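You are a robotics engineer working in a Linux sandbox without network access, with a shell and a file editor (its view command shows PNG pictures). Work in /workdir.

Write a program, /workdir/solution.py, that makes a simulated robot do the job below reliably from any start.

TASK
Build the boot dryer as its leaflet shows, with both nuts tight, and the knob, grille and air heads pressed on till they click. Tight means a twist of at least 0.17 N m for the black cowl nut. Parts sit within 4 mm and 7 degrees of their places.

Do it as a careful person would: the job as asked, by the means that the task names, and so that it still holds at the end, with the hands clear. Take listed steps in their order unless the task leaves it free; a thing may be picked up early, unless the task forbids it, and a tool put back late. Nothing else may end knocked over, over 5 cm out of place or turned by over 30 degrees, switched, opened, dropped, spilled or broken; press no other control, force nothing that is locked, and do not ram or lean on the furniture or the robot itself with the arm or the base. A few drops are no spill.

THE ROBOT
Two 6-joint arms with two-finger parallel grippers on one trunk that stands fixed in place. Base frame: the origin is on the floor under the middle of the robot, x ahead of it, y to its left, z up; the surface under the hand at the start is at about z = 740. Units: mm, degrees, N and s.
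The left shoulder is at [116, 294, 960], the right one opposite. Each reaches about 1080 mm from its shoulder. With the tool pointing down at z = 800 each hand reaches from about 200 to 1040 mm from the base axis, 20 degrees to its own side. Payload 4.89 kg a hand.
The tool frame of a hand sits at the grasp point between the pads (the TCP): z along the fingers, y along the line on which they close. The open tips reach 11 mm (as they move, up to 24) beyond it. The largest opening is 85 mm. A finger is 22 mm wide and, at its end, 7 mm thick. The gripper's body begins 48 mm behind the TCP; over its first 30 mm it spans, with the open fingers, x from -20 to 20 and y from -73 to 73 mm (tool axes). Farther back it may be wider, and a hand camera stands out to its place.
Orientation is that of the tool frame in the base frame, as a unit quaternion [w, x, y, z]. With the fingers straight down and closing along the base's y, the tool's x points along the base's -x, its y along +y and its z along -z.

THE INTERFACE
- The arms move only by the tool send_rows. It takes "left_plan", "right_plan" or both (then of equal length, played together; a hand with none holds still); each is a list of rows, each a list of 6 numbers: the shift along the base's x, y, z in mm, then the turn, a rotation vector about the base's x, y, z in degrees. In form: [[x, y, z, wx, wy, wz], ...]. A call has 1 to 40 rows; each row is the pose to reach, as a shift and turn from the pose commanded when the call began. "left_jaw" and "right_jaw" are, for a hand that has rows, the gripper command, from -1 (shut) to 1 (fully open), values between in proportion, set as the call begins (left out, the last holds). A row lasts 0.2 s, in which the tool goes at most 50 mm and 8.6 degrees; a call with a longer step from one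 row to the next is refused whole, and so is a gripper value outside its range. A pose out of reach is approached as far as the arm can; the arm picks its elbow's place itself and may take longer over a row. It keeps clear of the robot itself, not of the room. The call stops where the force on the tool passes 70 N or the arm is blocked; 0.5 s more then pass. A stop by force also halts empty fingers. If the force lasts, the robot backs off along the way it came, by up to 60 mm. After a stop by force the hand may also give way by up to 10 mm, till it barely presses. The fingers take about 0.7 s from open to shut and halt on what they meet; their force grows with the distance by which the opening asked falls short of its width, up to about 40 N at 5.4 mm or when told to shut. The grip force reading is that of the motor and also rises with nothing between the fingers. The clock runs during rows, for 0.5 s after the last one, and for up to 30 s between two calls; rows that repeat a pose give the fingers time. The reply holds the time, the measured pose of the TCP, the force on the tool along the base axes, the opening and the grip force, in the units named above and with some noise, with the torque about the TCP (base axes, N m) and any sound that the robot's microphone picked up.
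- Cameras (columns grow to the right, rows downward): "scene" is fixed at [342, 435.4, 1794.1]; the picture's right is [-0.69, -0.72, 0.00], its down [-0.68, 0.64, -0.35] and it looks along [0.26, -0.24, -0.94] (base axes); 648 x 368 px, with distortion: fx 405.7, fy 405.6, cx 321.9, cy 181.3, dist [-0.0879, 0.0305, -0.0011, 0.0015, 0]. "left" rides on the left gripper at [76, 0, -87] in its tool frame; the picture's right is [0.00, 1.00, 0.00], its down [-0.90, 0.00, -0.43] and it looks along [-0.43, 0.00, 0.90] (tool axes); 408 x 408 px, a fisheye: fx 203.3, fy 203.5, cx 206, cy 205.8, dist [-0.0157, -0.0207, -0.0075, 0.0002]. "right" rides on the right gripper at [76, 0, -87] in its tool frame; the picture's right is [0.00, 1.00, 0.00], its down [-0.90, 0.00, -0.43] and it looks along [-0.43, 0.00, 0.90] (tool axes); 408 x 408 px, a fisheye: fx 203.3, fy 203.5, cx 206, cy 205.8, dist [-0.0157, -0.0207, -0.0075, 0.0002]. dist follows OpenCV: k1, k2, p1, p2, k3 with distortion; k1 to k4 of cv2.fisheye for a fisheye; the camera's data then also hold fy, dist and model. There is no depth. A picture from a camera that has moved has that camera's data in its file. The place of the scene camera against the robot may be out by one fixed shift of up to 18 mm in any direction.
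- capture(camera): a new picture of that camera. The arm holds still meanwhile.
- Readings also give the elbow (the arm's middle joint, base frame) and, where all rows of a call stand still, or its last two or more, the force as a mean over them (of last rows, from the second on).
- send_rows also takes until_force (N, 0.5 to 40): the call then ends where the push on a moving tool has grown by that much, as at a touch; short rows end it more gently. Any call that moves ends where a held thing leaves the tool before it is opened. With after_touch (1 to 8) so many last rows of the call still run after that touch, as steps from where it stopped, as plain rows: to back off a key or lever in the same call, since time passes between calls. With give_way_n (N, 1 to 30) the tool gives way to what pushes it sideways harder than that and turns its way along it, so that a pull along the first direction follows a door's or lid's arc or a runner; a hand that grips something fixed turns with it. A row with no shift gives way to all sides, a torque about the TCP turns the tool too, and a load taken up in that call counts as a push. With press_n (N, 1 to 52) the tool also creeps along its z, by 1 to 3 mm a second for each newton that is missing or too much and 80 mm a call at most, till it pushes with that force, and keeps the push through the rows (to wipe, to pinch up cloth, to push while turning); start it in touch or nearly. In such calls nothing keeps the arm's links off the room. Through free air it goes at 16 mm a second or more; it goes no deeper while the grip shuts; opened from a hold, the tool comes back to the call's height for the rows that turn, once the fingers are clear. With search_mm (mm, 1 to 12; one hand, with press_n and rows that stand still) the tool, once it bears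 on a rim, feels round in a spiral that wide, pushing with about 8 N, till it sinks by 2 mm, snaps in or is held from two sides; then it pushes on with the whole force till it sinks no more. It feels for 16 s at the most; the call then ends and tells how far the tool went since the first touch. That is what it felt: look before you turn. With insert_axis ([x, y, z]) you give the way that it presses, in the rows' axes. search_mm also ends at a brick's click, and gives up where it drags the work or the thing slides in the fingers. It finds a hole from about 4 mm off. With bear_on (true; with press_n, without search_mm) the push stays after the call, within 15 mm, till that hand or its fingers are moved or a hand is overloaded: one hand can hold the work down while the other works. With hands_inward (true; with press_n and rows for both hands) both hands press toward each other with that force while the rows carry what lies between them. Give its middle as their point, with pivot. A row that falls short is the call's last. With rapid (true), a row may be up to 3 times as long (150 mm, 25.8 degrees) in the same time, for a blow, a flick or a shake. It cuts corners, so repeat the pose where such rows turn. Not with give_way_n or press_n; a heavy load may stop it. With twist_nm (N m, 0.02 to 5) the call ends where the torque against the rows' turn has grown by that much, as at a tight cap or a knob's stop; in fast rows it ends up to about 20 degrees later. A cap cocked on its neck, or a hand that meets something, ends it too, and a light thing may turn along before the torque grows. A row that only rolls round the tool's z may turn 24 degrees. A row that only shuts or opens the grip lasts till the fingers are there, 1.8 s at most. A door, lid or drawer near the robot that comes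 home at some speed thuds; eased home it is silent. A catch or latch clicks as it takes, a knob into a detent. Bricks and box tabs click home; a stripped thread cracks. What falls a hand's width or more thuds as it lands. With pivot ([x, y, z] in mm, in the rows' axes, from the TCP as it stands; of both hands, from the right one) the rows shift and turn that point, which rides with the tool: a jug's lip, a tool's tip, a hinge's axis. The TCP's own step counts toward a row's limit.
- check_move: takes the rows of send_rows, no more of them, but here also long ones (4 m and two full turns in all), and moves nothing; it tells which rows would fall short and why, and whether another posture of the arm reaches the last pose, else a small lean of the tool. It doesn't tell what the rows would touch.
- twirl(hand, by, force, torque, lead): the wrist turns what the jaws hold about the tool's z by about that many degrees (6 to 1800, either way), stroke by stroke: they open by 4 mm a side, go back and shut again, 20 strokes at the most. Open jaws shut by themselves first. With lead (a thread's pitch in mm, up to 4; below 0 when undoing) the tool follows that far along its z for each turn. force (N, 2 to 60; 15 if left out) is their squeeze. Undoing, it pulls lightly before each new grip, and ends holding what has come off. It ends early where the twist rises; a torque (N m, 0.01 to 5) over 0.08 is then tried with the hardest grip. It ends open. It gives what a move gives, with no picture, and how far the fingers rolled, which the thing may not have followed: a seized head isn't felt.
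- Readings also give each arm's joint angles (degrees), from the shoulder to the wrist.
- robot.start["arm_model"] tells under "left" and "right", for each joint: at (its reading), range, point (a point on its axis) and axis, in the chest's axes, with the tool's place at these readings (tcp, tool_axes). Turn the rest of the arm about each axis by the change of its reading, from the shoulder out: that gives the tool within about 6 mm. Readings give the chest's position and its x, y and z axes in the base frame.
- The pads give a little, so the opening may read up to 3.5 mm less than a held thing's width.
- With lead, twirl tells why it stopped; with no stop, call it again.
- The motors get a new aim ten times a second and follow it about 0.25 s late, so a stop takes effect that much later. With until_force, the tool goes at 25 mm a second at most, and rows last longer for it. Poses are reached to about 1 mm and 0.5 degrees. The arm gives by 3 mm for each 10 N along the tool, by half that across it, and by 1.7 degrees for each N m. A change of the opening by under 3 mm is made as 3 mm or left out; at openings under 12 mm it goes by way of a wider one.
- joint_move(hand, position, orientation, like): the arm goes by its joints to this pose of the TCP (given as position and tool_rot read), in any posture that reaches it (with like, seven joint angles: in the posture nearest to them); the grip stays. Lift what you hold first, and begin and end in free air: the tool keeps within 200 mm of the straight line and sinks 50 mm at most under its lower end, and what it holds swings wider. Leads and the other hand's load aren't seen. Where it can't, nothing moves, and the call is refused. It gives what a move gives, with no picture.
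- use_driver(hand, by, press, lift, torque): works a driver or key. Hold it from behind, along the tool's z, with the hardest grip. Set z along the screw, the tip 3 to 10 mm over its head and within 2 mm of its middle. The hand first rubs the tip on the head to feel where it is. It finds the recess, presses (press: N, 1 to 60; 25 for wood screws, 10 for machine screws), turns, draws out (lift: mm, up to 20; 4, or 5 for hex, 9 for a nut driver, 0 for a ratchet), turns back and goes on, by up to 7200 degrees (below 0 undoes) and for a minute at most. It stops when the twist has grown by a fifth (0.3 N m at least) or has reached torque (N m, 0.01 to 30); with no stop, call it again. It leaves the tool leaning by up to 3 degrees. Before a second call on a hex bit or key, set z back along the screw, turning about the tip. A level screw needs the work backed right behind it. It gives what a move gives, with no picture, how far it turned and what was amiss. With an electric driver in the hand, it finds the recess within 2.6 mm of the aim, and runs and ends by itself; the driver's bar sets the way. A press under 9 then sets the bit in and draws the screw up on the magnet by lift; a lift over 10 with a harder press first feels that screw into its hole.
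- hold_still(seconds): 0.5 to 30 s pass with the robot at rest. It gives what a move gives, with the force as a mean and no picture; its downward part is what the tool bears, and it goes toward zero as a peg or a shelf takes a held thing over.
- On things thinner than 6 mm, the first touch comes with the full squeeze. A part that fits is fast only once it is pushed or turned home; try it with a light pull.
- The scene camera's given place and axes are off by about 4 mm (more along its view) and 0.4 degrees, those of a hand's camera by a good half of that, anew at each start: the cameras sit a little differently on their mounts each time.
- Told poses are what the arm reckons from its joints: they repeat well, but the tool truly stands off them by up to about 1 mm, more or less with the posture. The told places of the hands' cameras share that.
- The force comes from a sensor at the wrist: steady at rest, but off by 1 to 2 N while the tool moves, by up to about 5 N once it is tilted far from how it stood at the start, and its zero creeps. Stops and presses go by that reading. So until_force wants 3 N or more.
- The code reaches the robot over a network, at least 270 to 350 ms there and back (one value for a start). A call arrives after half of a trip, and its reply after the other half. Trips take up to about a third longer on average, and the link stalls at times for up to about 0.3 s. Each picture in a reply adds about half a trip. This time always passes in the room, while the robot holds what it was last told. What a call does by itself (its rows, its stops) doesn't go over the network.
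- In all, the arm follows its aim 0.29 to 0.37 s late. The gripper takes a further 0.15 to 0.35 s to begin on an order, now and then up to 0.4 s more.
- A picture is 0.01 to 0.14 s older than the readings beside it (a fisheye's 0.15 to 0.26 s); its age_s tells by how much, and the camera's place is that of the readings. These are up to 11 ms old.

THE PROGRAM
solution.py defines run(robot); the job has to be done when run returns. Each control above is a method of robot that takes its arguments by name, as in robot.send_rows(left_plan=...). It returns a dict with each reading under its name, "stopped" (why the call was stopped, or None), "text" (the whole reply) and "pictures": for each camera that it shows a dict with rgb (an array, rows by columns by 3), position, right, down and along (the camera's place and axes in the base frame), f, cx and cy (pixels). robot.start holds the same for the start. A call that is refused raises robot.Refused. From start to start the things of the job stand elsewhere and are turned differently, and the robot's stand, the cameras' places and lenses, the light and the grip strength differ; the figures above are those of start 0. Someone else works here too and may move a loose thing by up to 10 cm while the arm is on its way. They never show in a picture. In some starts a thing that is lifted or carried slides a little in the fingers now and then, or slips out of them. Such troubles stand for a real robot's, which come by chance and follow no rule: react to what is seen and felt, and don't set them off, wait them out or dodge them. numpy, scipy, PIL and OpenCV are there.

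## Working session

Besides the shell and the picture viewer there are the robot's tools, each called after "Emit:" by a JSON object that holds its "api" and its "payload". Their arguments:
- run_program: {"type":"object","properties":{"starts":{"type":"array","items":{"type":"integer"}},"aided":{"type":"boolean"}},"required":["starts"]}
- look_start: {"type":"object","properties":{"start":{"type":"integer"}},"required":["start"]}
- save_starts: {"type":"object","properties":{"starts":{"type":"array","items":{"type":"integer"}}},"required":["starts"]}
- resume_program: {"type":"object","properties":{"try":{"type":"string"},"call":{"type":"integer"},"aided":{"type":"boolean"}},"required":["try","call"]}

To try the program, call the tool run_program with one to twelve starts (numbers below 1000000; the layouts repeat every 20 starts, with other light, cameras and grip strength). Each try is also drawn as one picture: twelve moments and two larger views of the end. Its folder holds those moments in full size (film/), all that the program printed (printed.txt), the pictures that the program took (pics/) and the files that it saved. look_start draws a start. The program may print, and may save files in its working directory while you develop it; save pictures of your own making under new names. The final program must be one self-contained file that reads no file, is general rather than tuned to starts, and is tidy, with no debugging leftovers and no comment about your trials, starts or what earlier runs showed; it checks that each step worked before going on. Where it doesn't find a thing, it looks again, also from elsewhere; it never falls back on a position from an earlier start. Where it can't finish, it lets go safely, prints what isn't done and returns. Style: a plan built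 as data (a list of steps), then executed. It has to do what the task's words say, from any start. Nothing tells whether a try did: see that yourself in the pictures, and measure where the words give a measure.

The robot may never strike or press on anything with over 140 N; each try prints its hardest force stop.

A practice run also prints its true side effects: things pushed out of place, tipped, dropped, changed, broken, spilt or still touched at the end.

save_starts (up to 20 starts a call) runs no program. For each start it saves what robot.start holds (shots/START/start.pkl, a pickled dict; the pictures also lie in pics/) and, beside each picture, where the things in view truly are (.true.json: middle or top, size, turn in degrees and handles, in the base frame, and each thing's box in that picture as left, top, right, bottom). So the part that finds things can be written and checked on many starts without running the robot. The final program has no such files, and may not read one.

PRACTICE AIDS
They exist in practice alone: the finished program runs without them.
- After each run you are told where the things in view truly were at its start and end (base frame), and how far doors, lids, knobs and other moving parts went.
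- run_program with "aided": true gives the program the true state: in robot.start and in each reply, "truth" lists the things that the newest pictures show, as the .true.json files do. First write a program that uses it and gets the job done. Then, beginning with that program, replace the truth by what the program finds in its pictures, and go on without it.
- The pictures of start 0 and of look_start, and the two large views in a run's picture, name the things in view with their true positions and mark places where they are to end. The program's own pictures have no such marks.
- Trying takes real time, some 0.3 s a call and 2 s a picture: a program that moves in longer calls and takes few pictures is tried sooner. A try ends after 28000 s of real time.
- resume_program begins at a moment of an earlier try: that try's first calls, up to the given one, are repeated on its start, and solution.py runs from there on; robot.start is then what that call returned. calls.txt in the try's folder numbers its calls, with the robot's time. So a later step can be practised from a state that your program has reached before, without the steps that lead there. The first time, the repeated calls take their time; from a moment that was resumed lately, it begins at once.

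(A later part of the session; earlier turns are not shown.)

```bash
cd /workdir && cat src/00_head.py src/10_geometry.py src/20_arm.py
```

```text
import heapq
import math
from contextlib import suppress
from dataclasses import dataclass, field
from functools import lru_cache, partial
from itertools import chain, islice

import cv2
import numpy as np
from scipy import ndimage
from scipy.spatial.transform import Rotation

TABLE = 740.0


# ------------------------------------------------------------------ geometry

UP = np.array([0.0, 0.0, 1.0])
DOWN = np.diag([-1.0, 1.0, -1.0])


def rot(degrees):
    return cv2.Rodrigues(np.radians(np.asarray(degrees, float)))[0]


def rotvec(matrix):
    return Rotation.from_matrix(matrix).as_rotvec(degrees=True)


def spin(yaw):
    return rot([0, 0, yaw])


def unit(v):
    return v / (np.linalg.norm(v, axis=-1, keepdims=True) + 1e-12)


def wrap(angle, period=360.0):
    return (angle + period / 2) % period - period / 2


def angle_between(a, b):
    return math.degrees(math.acos(np.clip(a @ b, -1, 1)))


def lean_to(axis):
    """The shortest turn that takes the vertical to this axis, as a rotation vector."""
    side = np.cross(UP, axis)
    if np.linalg.norm(side) < 1e-9:
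        return np.array([0.0 if axis[2] > 0 else 180.0, 0, 0])
    return unit(side) * math.degrees(math.atan2(np.linalg.norm(side), axis[2]))


def pose(position, yaw=0.0, tilt=0.0):
    """A hand's pose: place, yaw and lean. The tilt is about the line on which the fingers close."""
    return np.array([*position, yaw, *(tilt * spin(yaw)[:2, 1])], float)


def attitude(p):
    return rot([p[4], p[5], 0]) @ spin(p[3]) @ DOWN


def pose_of(position, matrix, yaw_near):
    lean = lean_to(-matrix[:, 2])
    flat = rot(-lean) @ matrix @ DOWN
    yaw = math.degrees(math.atan2(flat[1, 0], flat[0, 0]))
    return np.array([*position, yaw_near + wrap(yaw - yaw_near), lean[0], lean[1]])


def raised(p, by):
    return p + np.array([0, 0, by, 0, 0, 0])


def at_height(p, z):
    return raised(p, z - p[2])


def between(a, b, step, turn):
    """Evenly spaced poses after a, up to and including b."""
    d = b - a
    swing = np.linalg.norm(d[3:])
    n = max(1, math.ceil(np.linalg.norm(d[:3]) / step), math.ceil(swing / turn))
    return [a + d * k / n for k in range(1, n + 1)]


@dataclass
class Frame:
    """Where a rigid thing is: its origin and its axes (as columns)."""
    origin: np.ndarray
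    axes: np.ndarray = field(default_factory=lambda: np.eye(3))

    def out(self, points):
        return np.asarray(points, float) @ self.axes.T + self.origin

    def into(self, points):
        return (np.asarray(points, float) - self.origin) @ self.axes

    def __matmul__(self, other):
        return Frame(self.out(other.origin), self.axes @ other.axes)

    def inverse(self):
        return Frame(-self.origin @ self.axes, self.axes.T)

    @property
    def yaw(self):
        return math.degrees(math.atan2(self.axes[1, 0], self.axes[0, 0]))

    @property
    def tilt(self):
        return angle_between(self.axes[:, 2], UP)


def standing(x, y, z=TABLE, yaw=0.0):
    return Frame(np.array([x, y, z], float), spin(yaw))


def tool_frame(p):
    return Frame(p[:3].copy(), attitude(p))


@dataclass
class Solid:
    """A box between two corners of a frame or, if round, the cylinder within that box."""
    frame: Frame
    low: tuple
    high: tuple
    round: bool = False

    def __post_init__(self):
        self.middle = self.frame.out((np.array(self.high) + self.low) / 2)
        self.size = math.dist(self.high, self.low) / 2

    def distance(self, points):
        half = (np.array(self.high) - self.low) / 2
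        q = np.abs(self.frame.into(points) - self.low - half)
        if self.round:
            d = np.stack([np.hypot(q[..., 0], q[..., 1]) - half[0], q[..., 2] - half[2]], -1)
        else:
            d = q - half
        return np.linalg.norm(np.maximum(d, 0), axis=-1) + np.minimum(d.max(-1), 0)

    def hides(self, eye, points):
        """Which points lie behind this solid, as seen from the eye."""
        start = self.frame.into(eye)
        way = self.frame.into(points) - start + 1e-9
        a, b = (self.low - start) / way, (self.high - start) / way
        enter, leave = np.minimum(a, b), np.maximum(a, b)
        if self.round:
            o = start[:2] - (np.array(self.high[:2]) + self.low[:2]) / 2
            radius = (self.high[0] - self.low[0]) / 2
            w2, ow = (way[..., :2] ** 2).sum(-1), way[..., :2] @ o
            root = np.sqrt(np.maximum(ow ** 2 - w2 * (o @ o - radius ** 2), 0))
            enter[..., 0], leave[..., 0] = (-ow - root) / w2, (-ow + root) / w2
        enter, leave = enter.max(-1), leave.min(-1)
        return (enter < leave) & (enter < 1) & (leave > 0)


def post(frame, radius, bottom, top, at=(0, 0)):
    return Solid(frame, (at[0] - radius, at[1] - radius, bottom), (at[0] + radius, at[1] + radius, top), True)


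def clearance(balls, solids):
    """The least distance between any ball (x, y, z, radius) and any solid."""
    return min(((s.distance(balls[:, :3]) - balls[:, 3]).min() for s in solids), default=1e3)


def beads(a, b, radius, count):
    return [[*p, radius] for p in np.linspace(a, b, count)]


def placed(frame, balls):
    return np.c_[frame.out(balls[:, :3]), balls[:, 3]]


# ------------------------------------------------------------------ the robot

def tip_reach(gap):
    """How far the finger tips reach beyond the TCP at this opening."""
    return math.sqrt(57.15 ** 2 - (gap / 2 - 4.9) ** 2) - 33.2


@lru_cache(maxsize=None)
def hand_balls(gap):
    """The gripper with its camera as balls in the tool frame."""
    half, tip = gap / 2, tip_reach(gap)
    balls = [[0, 0, -100, 43], [0, 0, -140, 41], [0, 0, -180, 41], [81, 0, -101, 20], [55, 0, -116, 11]]
    balls += [[-45, y, z, 18] for y in (-8, 8) for z in (-97, -113)]
    balls += [[0, y, -70, 21] for y in (-15, 0, 15)]
    knee = np.array([np.interp(gap, (0, 40, 85), v) for v in ((55, 61, 62), (-66, -76, -89))])
    for s in (-1, 1):
        for x in (-10, 0, 10):
            balls += [[x, s * (half + y), tip - 1, 1] for y in (1, 6)]
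            balls += beads((0.7 * x, s * (half + 9.5), tip - 10), (0.7 * x, s * (half + 9.5), tip - 40), 4.5, 5)
        for x in (-7, 7):
            balls += beads((x, s * (half + 12), tip - 44), (x, s * (half + 26), tip - 49), 7.5, 3)
            balls += beads((0.6 * x, s * (half + 26), tip - 54), (0.6 * x, s * knee[0], knee[1]), 8, 6)
            balls += beads((1.8 * x, s * (half + 8), tip - 48), (1.8 * x, s * 14, -77), 8, 5)
        balls += beads((0, s * knee[0], knee[1]), (0, s * 35, -84), 11, 3)
    return np.array(balls, float)


def hand_solids(frame, gap):
    """The fingers and the palm as far as they block the hand camera's view."""
    half, tip = gap / 2, tip_reach(gap)
    return [Solid(frame, (-14, half - 2, -40), (14, half + 16, tip + 3)),
            Solid(frame, (-14, -half - 16, -40), (14, 2 - half, tip + 3)),
            Solid(frame, (-22, half - 2, -200), (22, 80, tip - 35)),
            Solid(frame, (-22, -80, -200), (22, 2 - half, tip - 35)),
            Solid(frame, (-24, -80, -200), (24, 80, -46))]


def hub_of(p):
    """Where the wrist's last joint is in this pose."""
    return tool_frame(p).out([0, 0, -242])


class Trouble(Exception):
    """A step did not go as planned."""


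class Arm:
    """One arm: its readings, its kinematics and its moves."""

    def __init__(self, robot, side):
        self.robot, self.side = robot, side
        start = robot.start
        model = start["arm_model"][side]
        chest = Frame(np.array(start["chest position"], float), np.array(start["chest axes"], float).T)
        self.joints = [i for i, axis in enumerate(model["axis"]) if np.linalg.norm(axis) > 0.5]
        self.zero = np.array(model["at"], float)[self.joints]
        self.limits = np.array(model["range"], float)[self.joints].T
        self.pivots = chest.out(np.array(model["point"])[self.joints])
        self.shafts = unit(np.array(model["axis"], float)[self.joints]) @ chest.axes.T
        self.tool = chest @ Frame(np.array(model["tcp"], float), np.array(model["tool_axes"], float).T)
        self.mount = np.zeros(6)
        self.zero_yaw = pose_of(self.tool.origin, self.tool.axes, 0.0)[3]
        self.heard = ""
        self.load, self.grasped = None, 0.0
        self.note(start)
        self.home = self.pose.copy()

    def ask(self, control, **arguments):
        try:
            return getattr(self.robot, control)(**arguments)
        except self.robot.Refused as refusal:
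            raise Trouble(f"the robot refused: {refusal}") from refusal

    def note(self, reply):
        w, x, y, z = reply[self.side + "_tool_rot"]
        matrix = Rotation.from_quat([x, y, z, w]).as_matrix()
        self.angles = np.array(reply[self.side + "_joint angles"], float)[self.joints]
        turned = (self.angles - self.zero)[[0, 5]] @ self.shafts[[0, 5], 2]
        self.pose = pose_of(reply[self.side + "_position"], matrix, self.zero_yaw + turned)
        self.gap = reply[self.side + "_finger_gap"]
        self.force = np.array(reply[self.side + "_wrist_force"], float)
        self.moment = np.array(reply[self.side + "_moment"], float)
        self.stopped = reply["stopped"]
        self.heard += str(reply.get("heard", ""))
        self.reply = reply

    def forward(self, angles):
        """The tool's frame, and each joint's pivot and shaft, at these joint angles."""
        link, pivots, shafts = Frame(np.zeros(3)), [], []
        for pivot, shaft, angle in zip(self.pivots, self.shafts, angles - self.zero):
            pivots.append(link.out(pivot))
            shafts.append(link.axes @ shaft)
            turn = rot(shaft * angle)
            link = link @ Frame(pivot - turn @ pivot, turn)
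        return link @ self.tool, np.array(pivots), np.array(shafts)

    def solve(self, p, angles=None):
        """The joint angles for a pose, a little inside their ranges; None if there are none."""
        goal = tool_frame(p)
        if angles is None:
            a, b = (v[:2] - self.pivots[0, :2] for v in (self.tool.origin, goal.origin))
            swing = wrap(math.degrees(math.atan2(b[1], b[0]) - math.atan2(a[1], a[0])))
            angles = self.zero.copy()
            angles[0] += swing * self.shafts[0, 2]
            angles[5] += (p[3] - self.zero_yaw - swing) * self.shafts[5, 2]
            if not self.limits[0, 5] - 20 < angles[5] < self.limits[1, 5] + 20:
                return None
        low, high = self.limits[0] + (3, 3, 10, 3, 3, 3), self.limits[1] - 3
        for _ in range(25):
            angles = np.clip(angles, low, high)
            tool, pivots, shafts = self.forward(angles)
            error = np.r_[goal.origin - tool.origin, 200 * cv2.Rodrigues(goal.axes @ tool.axes.T)[0].ravel()]
            if np.linalg.norm(error) < 1:
                return angles
            rates = np.r_[np.cross(shafts, tool.origin - pivots).T, 200 * shafts.T]
            step = np.degrees(np.linalg.solve(rates.T @ rates + 100 * np.eye(6), rates.T @ error))
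            angles = angles + step * min(1, 25 / np.abs(step).max())
        return None

    def link_balls(self, angles):
        """Elbow, forearm and wrist as balls."""
        tool, pivots, _ = self.forward(angles)
        elbow, wrist, knuckle = pivots[2:5]
        hub = tool.out([0, 0, -242])
        outward, backward = unit(wrist - knuckle), unit(knuckle - hub)
        caps = [[*p, 44] for p in (wrist + 24 * outward, knuckle + 24 * backward, tool.out([0, 0, -266]))]
        return np.array(beads(elbow, elbow - 130 * outward, 60, 3) + beads(elbow, wrist, 42, 8) + caps
                        + beads(wrist, knuckle, 42, 4) + beads(knuckle, hub, 44, 3) + [[*tool.out([0, 0, -215]), 44]])

    def rows(self, poses):
        back = attitude(self.pose).T
        rows, last = [], np.zeros(3)
        for p in poses:
            turn = rotvec(attitude(p) @ back)
            other = turn - 360 * unit(turn)
            last = other if np.linalg.norm(other - last) < np.linalg.norm(turn - last) else turn
            rows.append([float(v) for v in (*(p[:3] - self.pose[:3]), *last)])
        return rows

    def jaw(self, gap):
        return {self.side + "_jaw": float(np.clip(gap / 42.5 - 1, -1, 1))}

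    def reaches(self, *waypoints):
        """Asks the robot whether it can go this way without meeting itself or its limits."""
        poses = []
        for a, b in zip((self.pose, *waypoints), waypoints):
            poses += between(a, b, 200, 45)
        reply = self.ask("check_move", **{self.side + "_plan": self.rows(poses)})
        return "would fall short" not in reply["text"]

    def move(self, *waypoints, gap=None, step=42.0, settle=1, **options):
        """Goes through the waypoints in straight lines; tells whether it got to the last."""
        poses = []
        for a, b in zip((self.pose, *waypoints), waypoints):
            poses += between(a, b, step, 7.5) + [b] * (math.dist(a, b) > 20)
        poses += poses[-1:] * (settle - (math.dist(a, b) > 20))
        if gap is not None:
            options.update(self.jaw(gap))
        while poses:
            batch, poses = poses[:36], poses[36:]
            rows = self.rows(batch + batch[-1:] * bool(poses))
            self.note(self.ask("send_rows", **{self.side + "_plan": rows}, **options))
            miss = self.pose - batch[-1]
            if self.stopped or np.linalg.norm(miss[:3]) > 6 or np.linalg.norm(miss[3:]) > 4:
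                return False
            if poses and np.linalg.norm(miss[:3]) > 1:
                poses = between(self.pose, poses[0], step, 7.5) + poses[1:]
        return True

    def go(self, *waypoints, **options):
        """A move through free air, which has to arrive."""
        arrived = self.move(*waypoints, **options)
        if not arrived and not self.stopped and math.dist(self.pose, waypoints[-1]) < 15:
            arrived = self.move(waypoints[-1], **options)
        self.check_load()
        if not arrived:
            raise Trouble(f"the {self.side} arm did not get through: {self.stopped or 'it fell short'}")

    @property
    def holds(self):
        return bool(self.load) and abs(self.gap - self.grasped) < 4.5

    def check_load(self):
        if self.load and not self.holds:
            raise Trouble(f"the {self.load.kind.name} slipped out of the fingers")

    def grip(self, gap):
        """Opens or shuts the fingers on the spot."""
        self.note(self.ask("send_rows", **{self.side + "_plan": [[0.0] * 6]}, **self.jaw(gap)))

    def lower(self, *waypoints, force, step):
        """Goes down till a push of that force ends it, and eases off what push is left."""
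        self.move(*waypoints, step=step, until_force=force)
        strain = self.pose[2] - waypoints[-1][2]
        if strain > 1 and not self.stopped:
            self.move(raised(self.pose, strain))
        self.check_load()

    def carried(self):
        """The part in the hand, in the base frame."""
        return Part(self.load.kind, tool_frame(self.pose) @ self.load.frame)

    def look(self):
        reply = self.ask("capture", camera=self.side)
        return View(reply["pictures"][self.side], self)
```

```bash
cd /workdir && cat src/30_view.py src/40_fit.py src/50_things.py
```

```text
# ------------------------------------------------------------------ pictures

GAMMA = 2.2


class View:
    """One picture of a hand camera, scaled so that the table is white (1, 1, 1)."""

    def __init__(self, picture, arm):
        self.arm, self.gap = arm, arm.gap
        self.tool = tool_frame(arm.pose)
        u, _, vt = np.linalg.svd(np.array([picture[k] for k in ("right", "down", "along")], float).T)
        self.told = Frame(np.array(picture["position"], float), u @ vt)
        self.focus = np.array([picture["f"], picture["fy"]], float)
        self.middle = np.array([picture["cx"], picture["cy"]], float)
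        self.dist = np.array(picture["dist"], float)
        self.blinds = hand_solids(self.tool, arm.gap)
        rgb = np.asarray(picture["rgb"], np.float32)
        self.size = np.array(rgb.shape[1::-1])
        least = rgb.min(2)
        low, high = np.percentile(least[least > 8], (75, 95))
        self.rgb = rgb / np.median(rgb[(least >= low) & (least <= high)], 0)
        self.maps = {}

    def camera(self, mount=None):
        mount = self.arm.mount if mount is None else mount
        return self.told @ Frame(mount[:3], rot(mount[3:]))

    @property
    def eye(self):
        return self.told.out(self.arm.mount[:3])

    def project(self, points, mount=None):
        q = self.camera(mount).into(points)
        r = np.hypot(q[..., 0], q[..., 1]) + 1e-9
        angle = np.minimum(np.arctan2(r, q[..., 2]), 1.3)
        a2, k = angle * angle, self.dist
        bent = angle * (1 + a2 * (k[0] + a2 * (k[1] + a2 * (k[2] + a2 * k[3]))))
        return q[..., :2] * (bent / r)[..., None] * self.focus + self.middle

    def shows(self, points, pixels, blinds=()):
        """Which points are in the picture and hidden neither by the hand nor by the given solids."""
        seen = np.linalg.norm(pixels - self.middle, axis=-1) < self.size.max() / 2 - 9
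        eye = self.eye
        rays = unit(points - eye)
        for solid in (*self.blinds, *blinds):
            way = solid.middle - eye
            tangent = way @ way - solid.size ** 2
            doubt = seen & (rays @ way > (math.sqrt(tangent) if tangent > 0 else -np.inf))
            if doubt.any():
                seen[doubt] = ~solid.hides(eye, points[doubt])
        return seen

    def map(self, name):
        if name not in self.maps:
            self.maps[name] = np.ascontiguousarray(MAPS[name](self), np.float32)
        return self.maps[name]

    def sample(self, name, pixels):
        image = self.map(name)
        flat = pixels.reshape(-1, 2).astype(np.float32)
        rows = np.pad(flat, ((0, 1024 - len(flat) % 1024), (0, 0))).reshape(-1, 1024, 2)
        values = cv2.remap(image, rows, None, cv2.INTER_LINEAR, borderMode=cv2.BORDER_REPLICATE)
        return values.reshape(-1, *image.shape[2:])[:len(flat)].reshape(pixels.shape[:-1] + image.shape[2:])


def blur(image, sigma):
    return cv2.GaussianBlur(image, (0, 0), sigma)


def ramp(x, zero, one):
    return np.clip((x - zero) / (one - zero), 0, 1)


def tinted(view, hue, spread):
    hsv = view.map("hsv")
    return (ramp(np.abs(wrap(hsv[..., 0] - hue)), spread + 6, spread)
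            * ramp(hsv[..., 1], 0.2, 0.36) * ramp(hsv[..., 2], 0.1, 0.18))


def slotted(view):
    slots = cv2.morphologyEx(view.map("light"), cv2.MORPH_BLACKHAT, np.ones((5, 5), np.uint8))
    return ramp(blur(slots, 1.5), 0.012, 0.045) * ramp(view.map("hsv")[..., 1], 0.3, 0.2)


MAPS = {
    "smooth": lambda v: blur(v.rgb ** GAMMA, 0.6) ** (1 / GAMMA),
    "light": lambda v: v.map("smooth").mean(2),
    "hsv": lambda v: cv2.cvtColor(v.map("smooth"), cv2.COLOR_RGB2HSV),
    "dark": lambda v: ramp(v.map("light"), 0.68, 0.42),
    "black": lambda v: v.map("dark") * ramp(np.ptp(v.map("smooth"), axis=2), 0.16, 0.08),
    "red": lambda v: tinted(v, 0, 9),
    "orange": lambda v: tinted(v, 23, 10),
    "green": lambda v: tinted(v, 128, 25),
    "blue": lambda v: tinted(v, 215, 15),
    "slotted": slotted,
    "marked": lambda v: np.maximum(v.map("dark"), ramp(v.map("hsv")[..., 1], 0.15, 0.3)),
}


def mosaic(views, name, xs, ys, z, unseen=0.0, blinds=()):
    """The mean of a map over all views, on a level grid."""
    points = np.stack(np.meshgrid(xs, ys, [z], indexing="ij"), -1)[:, :, 0]
    total, weight = np.full(points.shape[:2], 1e-3 * unseen), np.full(points.shape[:2], 1e-3)
    for view in views:
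        pixels = view.project(points)
        w = view.shows(points, pixels, blinds) * (300 / np.linalg.norm(points - view.eye, axis=-1)) ** 2
        total += w * view.sample(name, pixels)
        weight += w
    return total / weight


def find_pattern(views, dark, light, xs, ys, yaws):
    """Where on the table a pattern of dark and light points fits best: its frame and contrast."""
    cell = xs[1] - xs[0]
    points = np.r_[dark, light]
    weights = np.r_[np.full(len(dark), 1 / len(dark)), np.full(len(light), -1 / len(light))]
    rim = int(np.hypot(points[:, 0], points[:, 1]).max() / cell) + 2
    wide = [a[0] + cell * np.arange(-rim, len(a) + rim) for a in (xs, ys)]
    layers = {z: mosaic(views, "dark", *wide, TABLE + z, 0.5) for z in set(points[:, 2])}
    best = (None, -1.0)
    for yaw in yaws:
        score = np.zeros((len(xs), len(ys)))
        cells = np.round((points @ spin(yaw).T)[:, :2] / cell).astype(int) + rim
        for (i, j), z, weight in zip(cells, points[:, 2], weights):
            score += weight * layers[z][i:i + len(xs), j:j + len(ys)]
        i, j = np.unravel_index(score.argmax(), score.shape)
        if score[i, j] > best[1]:
            best = (standing(xs[i], ys[j], TABLE, yaw), score[i, j])
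    return best


def grid(xs, ys, z):
    return np.array([(x, y, z) for x in xs for y in ys], float)


def border(x, y, z, count):
    xs, ys = np.linspace(-x, x, count), np.linspace(-y, y, 2 * count)
    return np.r_[grid((-x, x), ys, z), grid(xs, (-y, y), z)]


# ------------------------------------------------------------------ fitting shapes to pictures

LIGHT, RED, GREEN, BLUE = np.array([[1, 1, 1], [3, -3, 0], [-3, 3, 0], [-3, 0, 3]]) / 3
SHADE, ORANGE = -LIGHT, -BLUE
MOUNT_SLACK = np.array([3, 3, 3, 0.3, 0.3, 0.3])


@dataclass
class Line:
    """The outline of a convex set of points, as pictures show it.

    It is an "edge" with more of the tone inside, a "border" with more on either side, or a "stripe" of the tone.
    """
    points: np.ndarray
    tone: np.ndarray
    form: str = "edge"
    look: str = None
    faces: object = None
    facing: float = 0.15
    unless: tuple = ()
    weight: float = 1.0

    def trace(self, view, frame, blinds):
        """The visible samples of the line: in the thing's frame, in the picture, and their outward normals."""
        eye = frame.into(view.eye)
        rays = self.points - eye
        q = rays @ rot(lean_to(unit(rays.mean(0))))
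        flat = view.focus[0] * q[:, :2] / np.maximum(q[:, 2:], 1)
        loop = cv2.convexHull(flat.astype(np.float32), returnPoints=False).ravel()
        loop = np.r_[loop, loop[0]]
        run = np.r_[0, np.cumsum(np.linalg.norm(np.diff(flat[loop], axis=0), axis=1))]
        at = np.linspace(0, run[-1], int(np.clip(run[-1] / 2.5, 12, 120)), endpoint=False)
        at = (at + np.array([[0], [-1], [1]])) % run[-1]
        points = np.stack([np.interp(at, run, c) for c in self.points[loop].T], -1)
        pixels = view.project(frame.out(points))
        normals = unit(pixels[2] - pixels[1])[:, ::-1] * (1, -1)
        points, pixels = points[0], pixels[0]
        seen = view.shows(frame.out(points), pixels, blinds)
        if self.faces is not None:
            seen &= (self.faces(points) * unit(eye - points)).sum(1) > self.facing
        for solid in self.unless:
            seen &= ~solid.hides(eye, 2 * points - eye)
        return points[seen], pixels[seen], normals[seen], seen.mean()

    def search(self, view, pixels, normals, reach):
        """How far out along each normal the line shows best, and how strongly."""
        steps = np.arange(-reach - 3, reach + 3.1, 0.5)
        colours = view.sample("smooth", pixels[:, None] + steps[:, None] * normals[:, None])
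        tones = colours @ self.tone
        if self.form == "stripe":
            answer = tones[:, 4:-4] - (tones[:, :-8] + tones[:, 8:]) / 2
        else:
            answer = tones[:, 2:-6] - tones[:, 6:-2]
        if self.form == "border":
            answer = np.abs(answer)
        peaks = answer[:, 2:-2] * ((answer[:, 2:-2] >= answer[:, 1:-3]) & (answer[:, 2:-2] >= answer[:, 3:-1]))
        best = (peaks * (1 - 0.4 * (steps[6:-6] / reach) ** 2)).argmax(1)
        rows, near = np.arange(len(pixels))[:, None], best[:, None] + np.arange(13)
        if self.form == "stripe":
            profile = tones[rows, near][:, 3:-3]
            profile = profile - profile.min(1, keepdims=True)
        else:
            light = colours[rows, near] ** GAMMA
            profile = ((light[:, 2:-4] - light[:, 4:-2]) * (light[:, 3] - light[:, 9])[:, None]).sum(2)
        crest = np.maximum(profile - 0.6 * profile.max(1, keepdims=True), 0) + 1e-12
        return (crest * steps[near[:, 3:-3]]).sum(1) / crest.sum(1), np.maximum(peaks[rows[:, 0], best], 0)


def upward(points):
    return UP


def downward(points):
    return -UP


def sideways(points):
    return unit(points * (1, 1, 0))


def ring(radius, z, at=(0, 0)):
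    angles = np.linspace(0, 2 * np.pi, 48, endpoint=False)
    return np.c_[at[0] + radius * np.cos(angles), at[1] + radius * np.sin(angles), np.full(48, z)]


def lathe(*profile):
    return np.concatenate([ring(*p) for p in profile])


def sightings(views, lines, frame, reach, blinds):
    """For each view and line: the samples, where the picture shows them, their normals and their weights."""
    for view in views:
        for line in lines:
            points, pixels, normals, _ = line.trace(view, frame, blinds)
            if len(points):
                offsets, strength = line.search(view, pixels, normals, reach)
                weights = line.weight * ramp(strength, 0.015, 0.08)
                yield view, points, pixels + offsets[:, None] * normals, normals, weights


def fit(views, lines, frame, slack, reaches=(5, 3, 2, 1.5), blinds=(), pivot=None, learner=None):
    """Shifts and turns a thing by about the slack, in the pivot's axes, till its lines meet the pictures.

    The mount of the learner's camera is fitted along with it.
    """
    pivot = pivot or Frame(frame.origin)
    start, mount = pivot.inverse() @ frame, learner.mount if learner else np.zeros(6)
    slack = np.r_[slack, MOUNT_SLACK * bool(learner)]
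    free = np.flatnonzero(slack)
    state = np.r_[np.zeros(6), mount]

    def moved(x):
        return pivot @ Frame(x[:3], rot(x[3:6])) @ start

    def misses(x, seen):
        return np.concatenate([((view.project(moved(x).out(points), x[6:] if view.arm is learner else None)
                                 - found) * normals).sum(1) for view, points, found, normals, _ in seen])

    for reach in reaches:
        seen = list(sightings(views, lines, moved(state), reach, blinds))
        if not seen:
            break
        miss, weights = misses(state, seen), np.concatenate([s[4] for s in seen])
        rates = np.stack([misses(state + 0.1 * np.eye(12)[k], seen) - miss for k in free], 1) / 0.1
        pull, step = slack[free] ** -2.0, np.zeros(len(free))
        for scale in reach * np.array([2, 1, 0.5, 0.3, 0.2, 0.2]):
            w = weights / (1 + ((miss + rates @ step) / scale) ** 2)
            step = -np.linalg.solve(rates.T * w @ rates + np.diag(pull), rates.T @ (w * miss) + pull * state[free])
        state[free] += step
        if learner:
            learner.mount = state[6:].copy()
    return moved(state)


def match(views, lines, frame, blinds=(), reach=1.5):
    """How well the pictures bear out a thing in this frame, from 0 to 1, and how much of it they show."""
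    good = shown = 1e-6
    for view in views:
        nearness = min(1, 300 / np.linalg.norm(frame.origin - view.eye)) ** 2
        for line in lines:
            _, pixels, normals, share = line.trace(view, frame, blinds)
            if len(pixels):
                offsets, strength = line.search(view, pixels, normals, reach + 1)
                marks = ramp(strength, 0.015, 0.06) * ramp(np.abs(offsets), 1.2 * reach, 0.5 * reach)
                if line.look:
                    marks *= view.sample(line.look, pixels - 2.5 * normals)
                good += nearness * share * line.weight * marks.mean()
                shown += nearness * share * line.weight
    return good / (shown + 0.02), shown / sum(line.weight for line in lines if line.faces is not downward)
# ------------------------------------------------------------------ the dryer

DECK = 55.0
SOCKETS = [(44.8, y) for y in (-110.8, -36.9, 36.9, 110.8)]
SHAFT, SPINDLE = (-39.8, -111.8), (-39.9, 35.2)
STUDS = [(-39.9, -29.8), (-39.9, 100.2)]
HERE = Frame(np.zeros(3))

BASE_LINES = [
    Line(np.concatenate([ring(3, 52.5, p) for p in grid((-76.6, 76.6), (-141.5, 141.5), 0)]), SHADE,
         unless=tuple(post(HERE, 22, DECK, 84, p) for p in SOCKETS)),
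    Line(ring(8.9, 57.7, SHAFT), LIGHT), Line(ring(5.9, 57.7, SPINDLE), LIGHT),
    *(Line(ring(16, 82.3, p), SHADE, weight=0.4) for p in SOCKETS)]


def block(x, y, bottom, top):
    return np.r_[grid((-x, x), (-y, y), bottom), grid((-x, x), (-y, y), top)]


def face(radius, z, tone, facing=0.3, **more):
    """A circle that is seen from the top of a part."""
    return Line(ring(radius, z), tone, faces=upward, facing=facing, **more)


def underside(radius, tone, **more):
    """A circle that is seen from the foot of a part."""
    return Line(ring(radius, 0), tone, faces=downward, facing=0.3, **more)


@dataclass(eq=False)
class Kind:
    """A kind of part. Its frame stands in the middle of its foot; tips is where the finger tips go.

    Standing, it shows a patch of its look from above; band is the height of an orange band round it.
    """
    name: str
    count: int
    radius: float
    height: float
    tips: float
    look: str
    patch: float
    lines: list
    arms: float = 0.0
    band: float = 0.0
    reversible: bool = False
    lines_on_base: list = None
    lines_in_hand: list = None

    @property
    def opening(self):
        return 2 * self.radius + 12

    @property
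    def sign(self):
        """The look that tells the part however it lies."""
        return "orange" if self.band else self.look

    @property
    def mark(self):
        """The point on the axis round which that sign shows."""
        return UP * (self.band or self.height / 2)

    @property
    def tries(self):
        """Shifts and turns from which to start a fit, round the place where the part's look shows."""
        if self.arms:
            return [(0, 0, yaw) for yaw in range(0, 180, 12)]
        return grid(range(-12, 13, 6), range(-12, 13, 6), 0) if self.look == "slotted" else [(0, 0, 0)]

    def marked_at(self, point, axes):
        return Part(self, Frame(point - axes @ self.mark, axes))

    def attitudes(self, slopes):
        """The axes of the part for all its headings at these slopes."""
        for slope in slopes:
            if slope % 180 == 0:
                yield from (spin(yaw) @ rot([slope, 0, 0]) for yaw in (range(0, 180, 12) if self.arms else (0,)))
            elif not self.arms:
                yield from (spin(yaw) @ rot([slope, 0, 0]) for yaw in range(0, 360, 12 if self.band else 30))


def tube(name, height):
    band = [Line(ring(15, height - z), ORANGE, "border", faces=sideways, weight=0.6) for z in (17, 25.4)]
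    return Kind(name, 2, 15, height, height - 28, "black", 11,
                [face(11.9, height, SHADE, look="black"), underside(11.9, SHADE), *band,
                 Line(lathe((14.9, 0), (14.9, height - 2), (13.3, height)), LIGHT, "border", weight=0.4)],
                band=height - 21.2)


KNOB = Kind("heat knob", 1, 14, 18, 5, "red", 13,
            [Line(lathe((13, 0), (14.1, 1.5), (14.1, 16.5), (13.4, 18)), RED, look="red"), underside(3.7, SHADE)])
WHEEL = Kind("fan wheel", 1, 19, 14, 3, "slotted", 17,
             [face(3.3, 14, SHADE), face(7.2, 14, LIGHT), Line(ring(18.7, 0), LIGHT, "border", faces=sideways),
              underside(3, SHADE), underside(18.7, LIGHT, form="border")])
COWL = Kind("fan cowl", 1, 29, 34, 13, "blue", 28,
            [Line(lathe((24.7, 0), (28.9, 21), (28.9, 24.8), (24.9, 34)), BLUE, look="blue",
                  unless=(Solid(HERE, (-79, -12, 0), (79, 12, 7)),)),
             Line(block(77.7, 10.7, 0, 6.5), BLUE, look="blue", unless=(post(HERE, 30, 0, 34),)),
             face(21.1, 34, SHADE, weight=0.3)], arms=78)
NUT_OUTLINE = Line(lathe((7.3, 0), (12.3, 5.2), (12.3, 14)), LIGHT, "border", look="black")
NUT = Kind("cowl nut", 2, 12.5, 14, 3, "black", 11,
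           [face(3.2, 14, SHADE, look="black"), underside(3.2, SHADE, look="black"), NUT_OUTLINE],
           lines_on_base=[Line(ring(10.8, 14), LIGHT, faces=sideways, weight=3), NUT_OUTLINE],
           lines_in_hand=[face(3.2, 14, LIGHT, form="border"), NUT_OUTLINE])
FILTER = Kind("dust filter", 1, 20.5, 16, 8, "green", 19,
              [Line(lathe((20.2, 0), (20.2, 16)), GREEN, look="green")], reversible=True)
GRILLE = Kind("fan grille", 1, 29, 18, 5, "slotted", 24,
              [*(face(r, 18, SHADE, 0.5, form="stripe", weight=w) for r, w in ((7.7, 0.4), (13.6, 0.7), (20.1, 1.5))),
               underside(25.3, SHADE, weight=2), Line(lathe((28.7, 0), (28.7, 18)), LIGHT, "border", weight=0.4)])
CARTRIDGE = Kind("cedar cartridge", 4, 10, 42, 32, "orange", 9,
                 [Line(lathe((9.6, 0), (10, 1.5), (10, 40.5), (9.3, 42)), ORANGE, look="orange")], reversible=True)
SHORT_TUBE, LONG_TUBE = tube("short air tube", 90), tube("long air tube", 140)
HEAD = Kind("air head", 4, 19.5, 44, 8, "orange", 17,
            [Line(lathe((19.1, 0), (19.4, 4), (19.4, 29), (17.6, 36.5), (12.6, 42), (5.2, 43.8)), ORANGE, look="orange"),
             underside(16.3, SHADE, weight=0.5)])
KINDS = [LONG_TUBE, SHORT_TUBE, HEAD, CARTRIDGE, COWL, FILTER, KNOB, WHEEL, GRILLE, NUT]

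SHEET = Frame(np.zeros(3), rot([0, -58, 0]))
LEAFLET_DARK = SHEET.out(np.r_[grid((28, 50), np.linspace(-180, -72, 6), 0), grid((40,), (10, 25, 40), 0)])
LEAFLET_LIGHT = SHEET.out(np.r_[grid((10,), np.linspace(-180, -72, 4), 0), grid((28, 50, 75), (-197, -50, -25, 80), 0)])
LEAFLET_LINES = [Line(SHEET.out(grid((19, 87), (-188, -64), 0)), SHADE)]


@dataclass(eq=False)
class Part:
    """A part, where it is, the step that put it on, if any has, and whether it clicked then."""
    kind: Kind
    frame: Frame
    step: "Step" = None
    clicked: bool = False

    @property
    def middle(self):
        return self.frame.out([0, 0, self.kind.height / 2])

    @property
    def mark(self):
        return self.frame.out(self.kind.mark)

    @property
    def axis(self):
        return self.frame.axes[:, 2]

    def reversed(self):
        return Part(self.kind, self.frame @ Frame(UP * self.kind.height, rot([180, 0, 0])))

    def width(self, across):
        """The opening at which fingers that close along this line meet the part."""
        return self.kind.height if abs(self.axis @ across) > 0.7 else 2 * self.kind.radius

    def hindmost(self, way):
        """How far back the part reaches against a direction."""
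        along = abs(self.axis @ way)
        return self.middle @ way - along * self.kind.height / 2 - math.sqrt(max(0, 1 - along ** 2)) * self.kind.radius

    def solids(self):
        kind = self.kind
        bar = [Solid(self.frame, (-kind.arms, -11, 0), (kind.arms, 11, 6.5))] if kind.arms else []
        return [post(self.frame, kind.radius, 0, kind.height), *bar]

    def balls(self):
        kind = self.kind
        points = lathe(*((kind.radius, z) for z in np.linspace(0, kind.height, 4)))[::4]
        if kind.arms:
            points = np.r_[points, grid(np.linspace(-kind.arms, kind.arms, 11), (-11, 11), 0)]
        return placed(self.frame, np.c_[points, np.zeros(len(points))])


def resting(part, place, slope):
    """The part turned as little as brings its axis to this slope, and laid with its middle over a place."""
    axes = place.axes.T @ part.frame.axes
    lean = lean_to(axes[:, 2])
    axes = rot(slope * unit(lean) - lean) @ axes
    frame = Frame(-axes[:, 2] * part.kind.height / 2, axes)
    frame.origin[2] -= Part(part.kind, frame).hindmost(UP)
    return Part(part.kind, place @ frame)


@dataclass(eq=False)
class Step:
    """A part and its place on the base: the height of its foot when home, and how it is fastened.

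    The part meets its place at the depth above that height, and a light push leaves it short of it.
    """
    kind: Kind
    at: tuple
    height: float
    depth: float
    short: float = 0.0
    fasten: str = ""

    @property
    def lean(self):
        """How far the hand may lean while it puts the part on."""
        return 30 if self.kind.height > 30 else 22.5 if self.kind is NUT else 15
```

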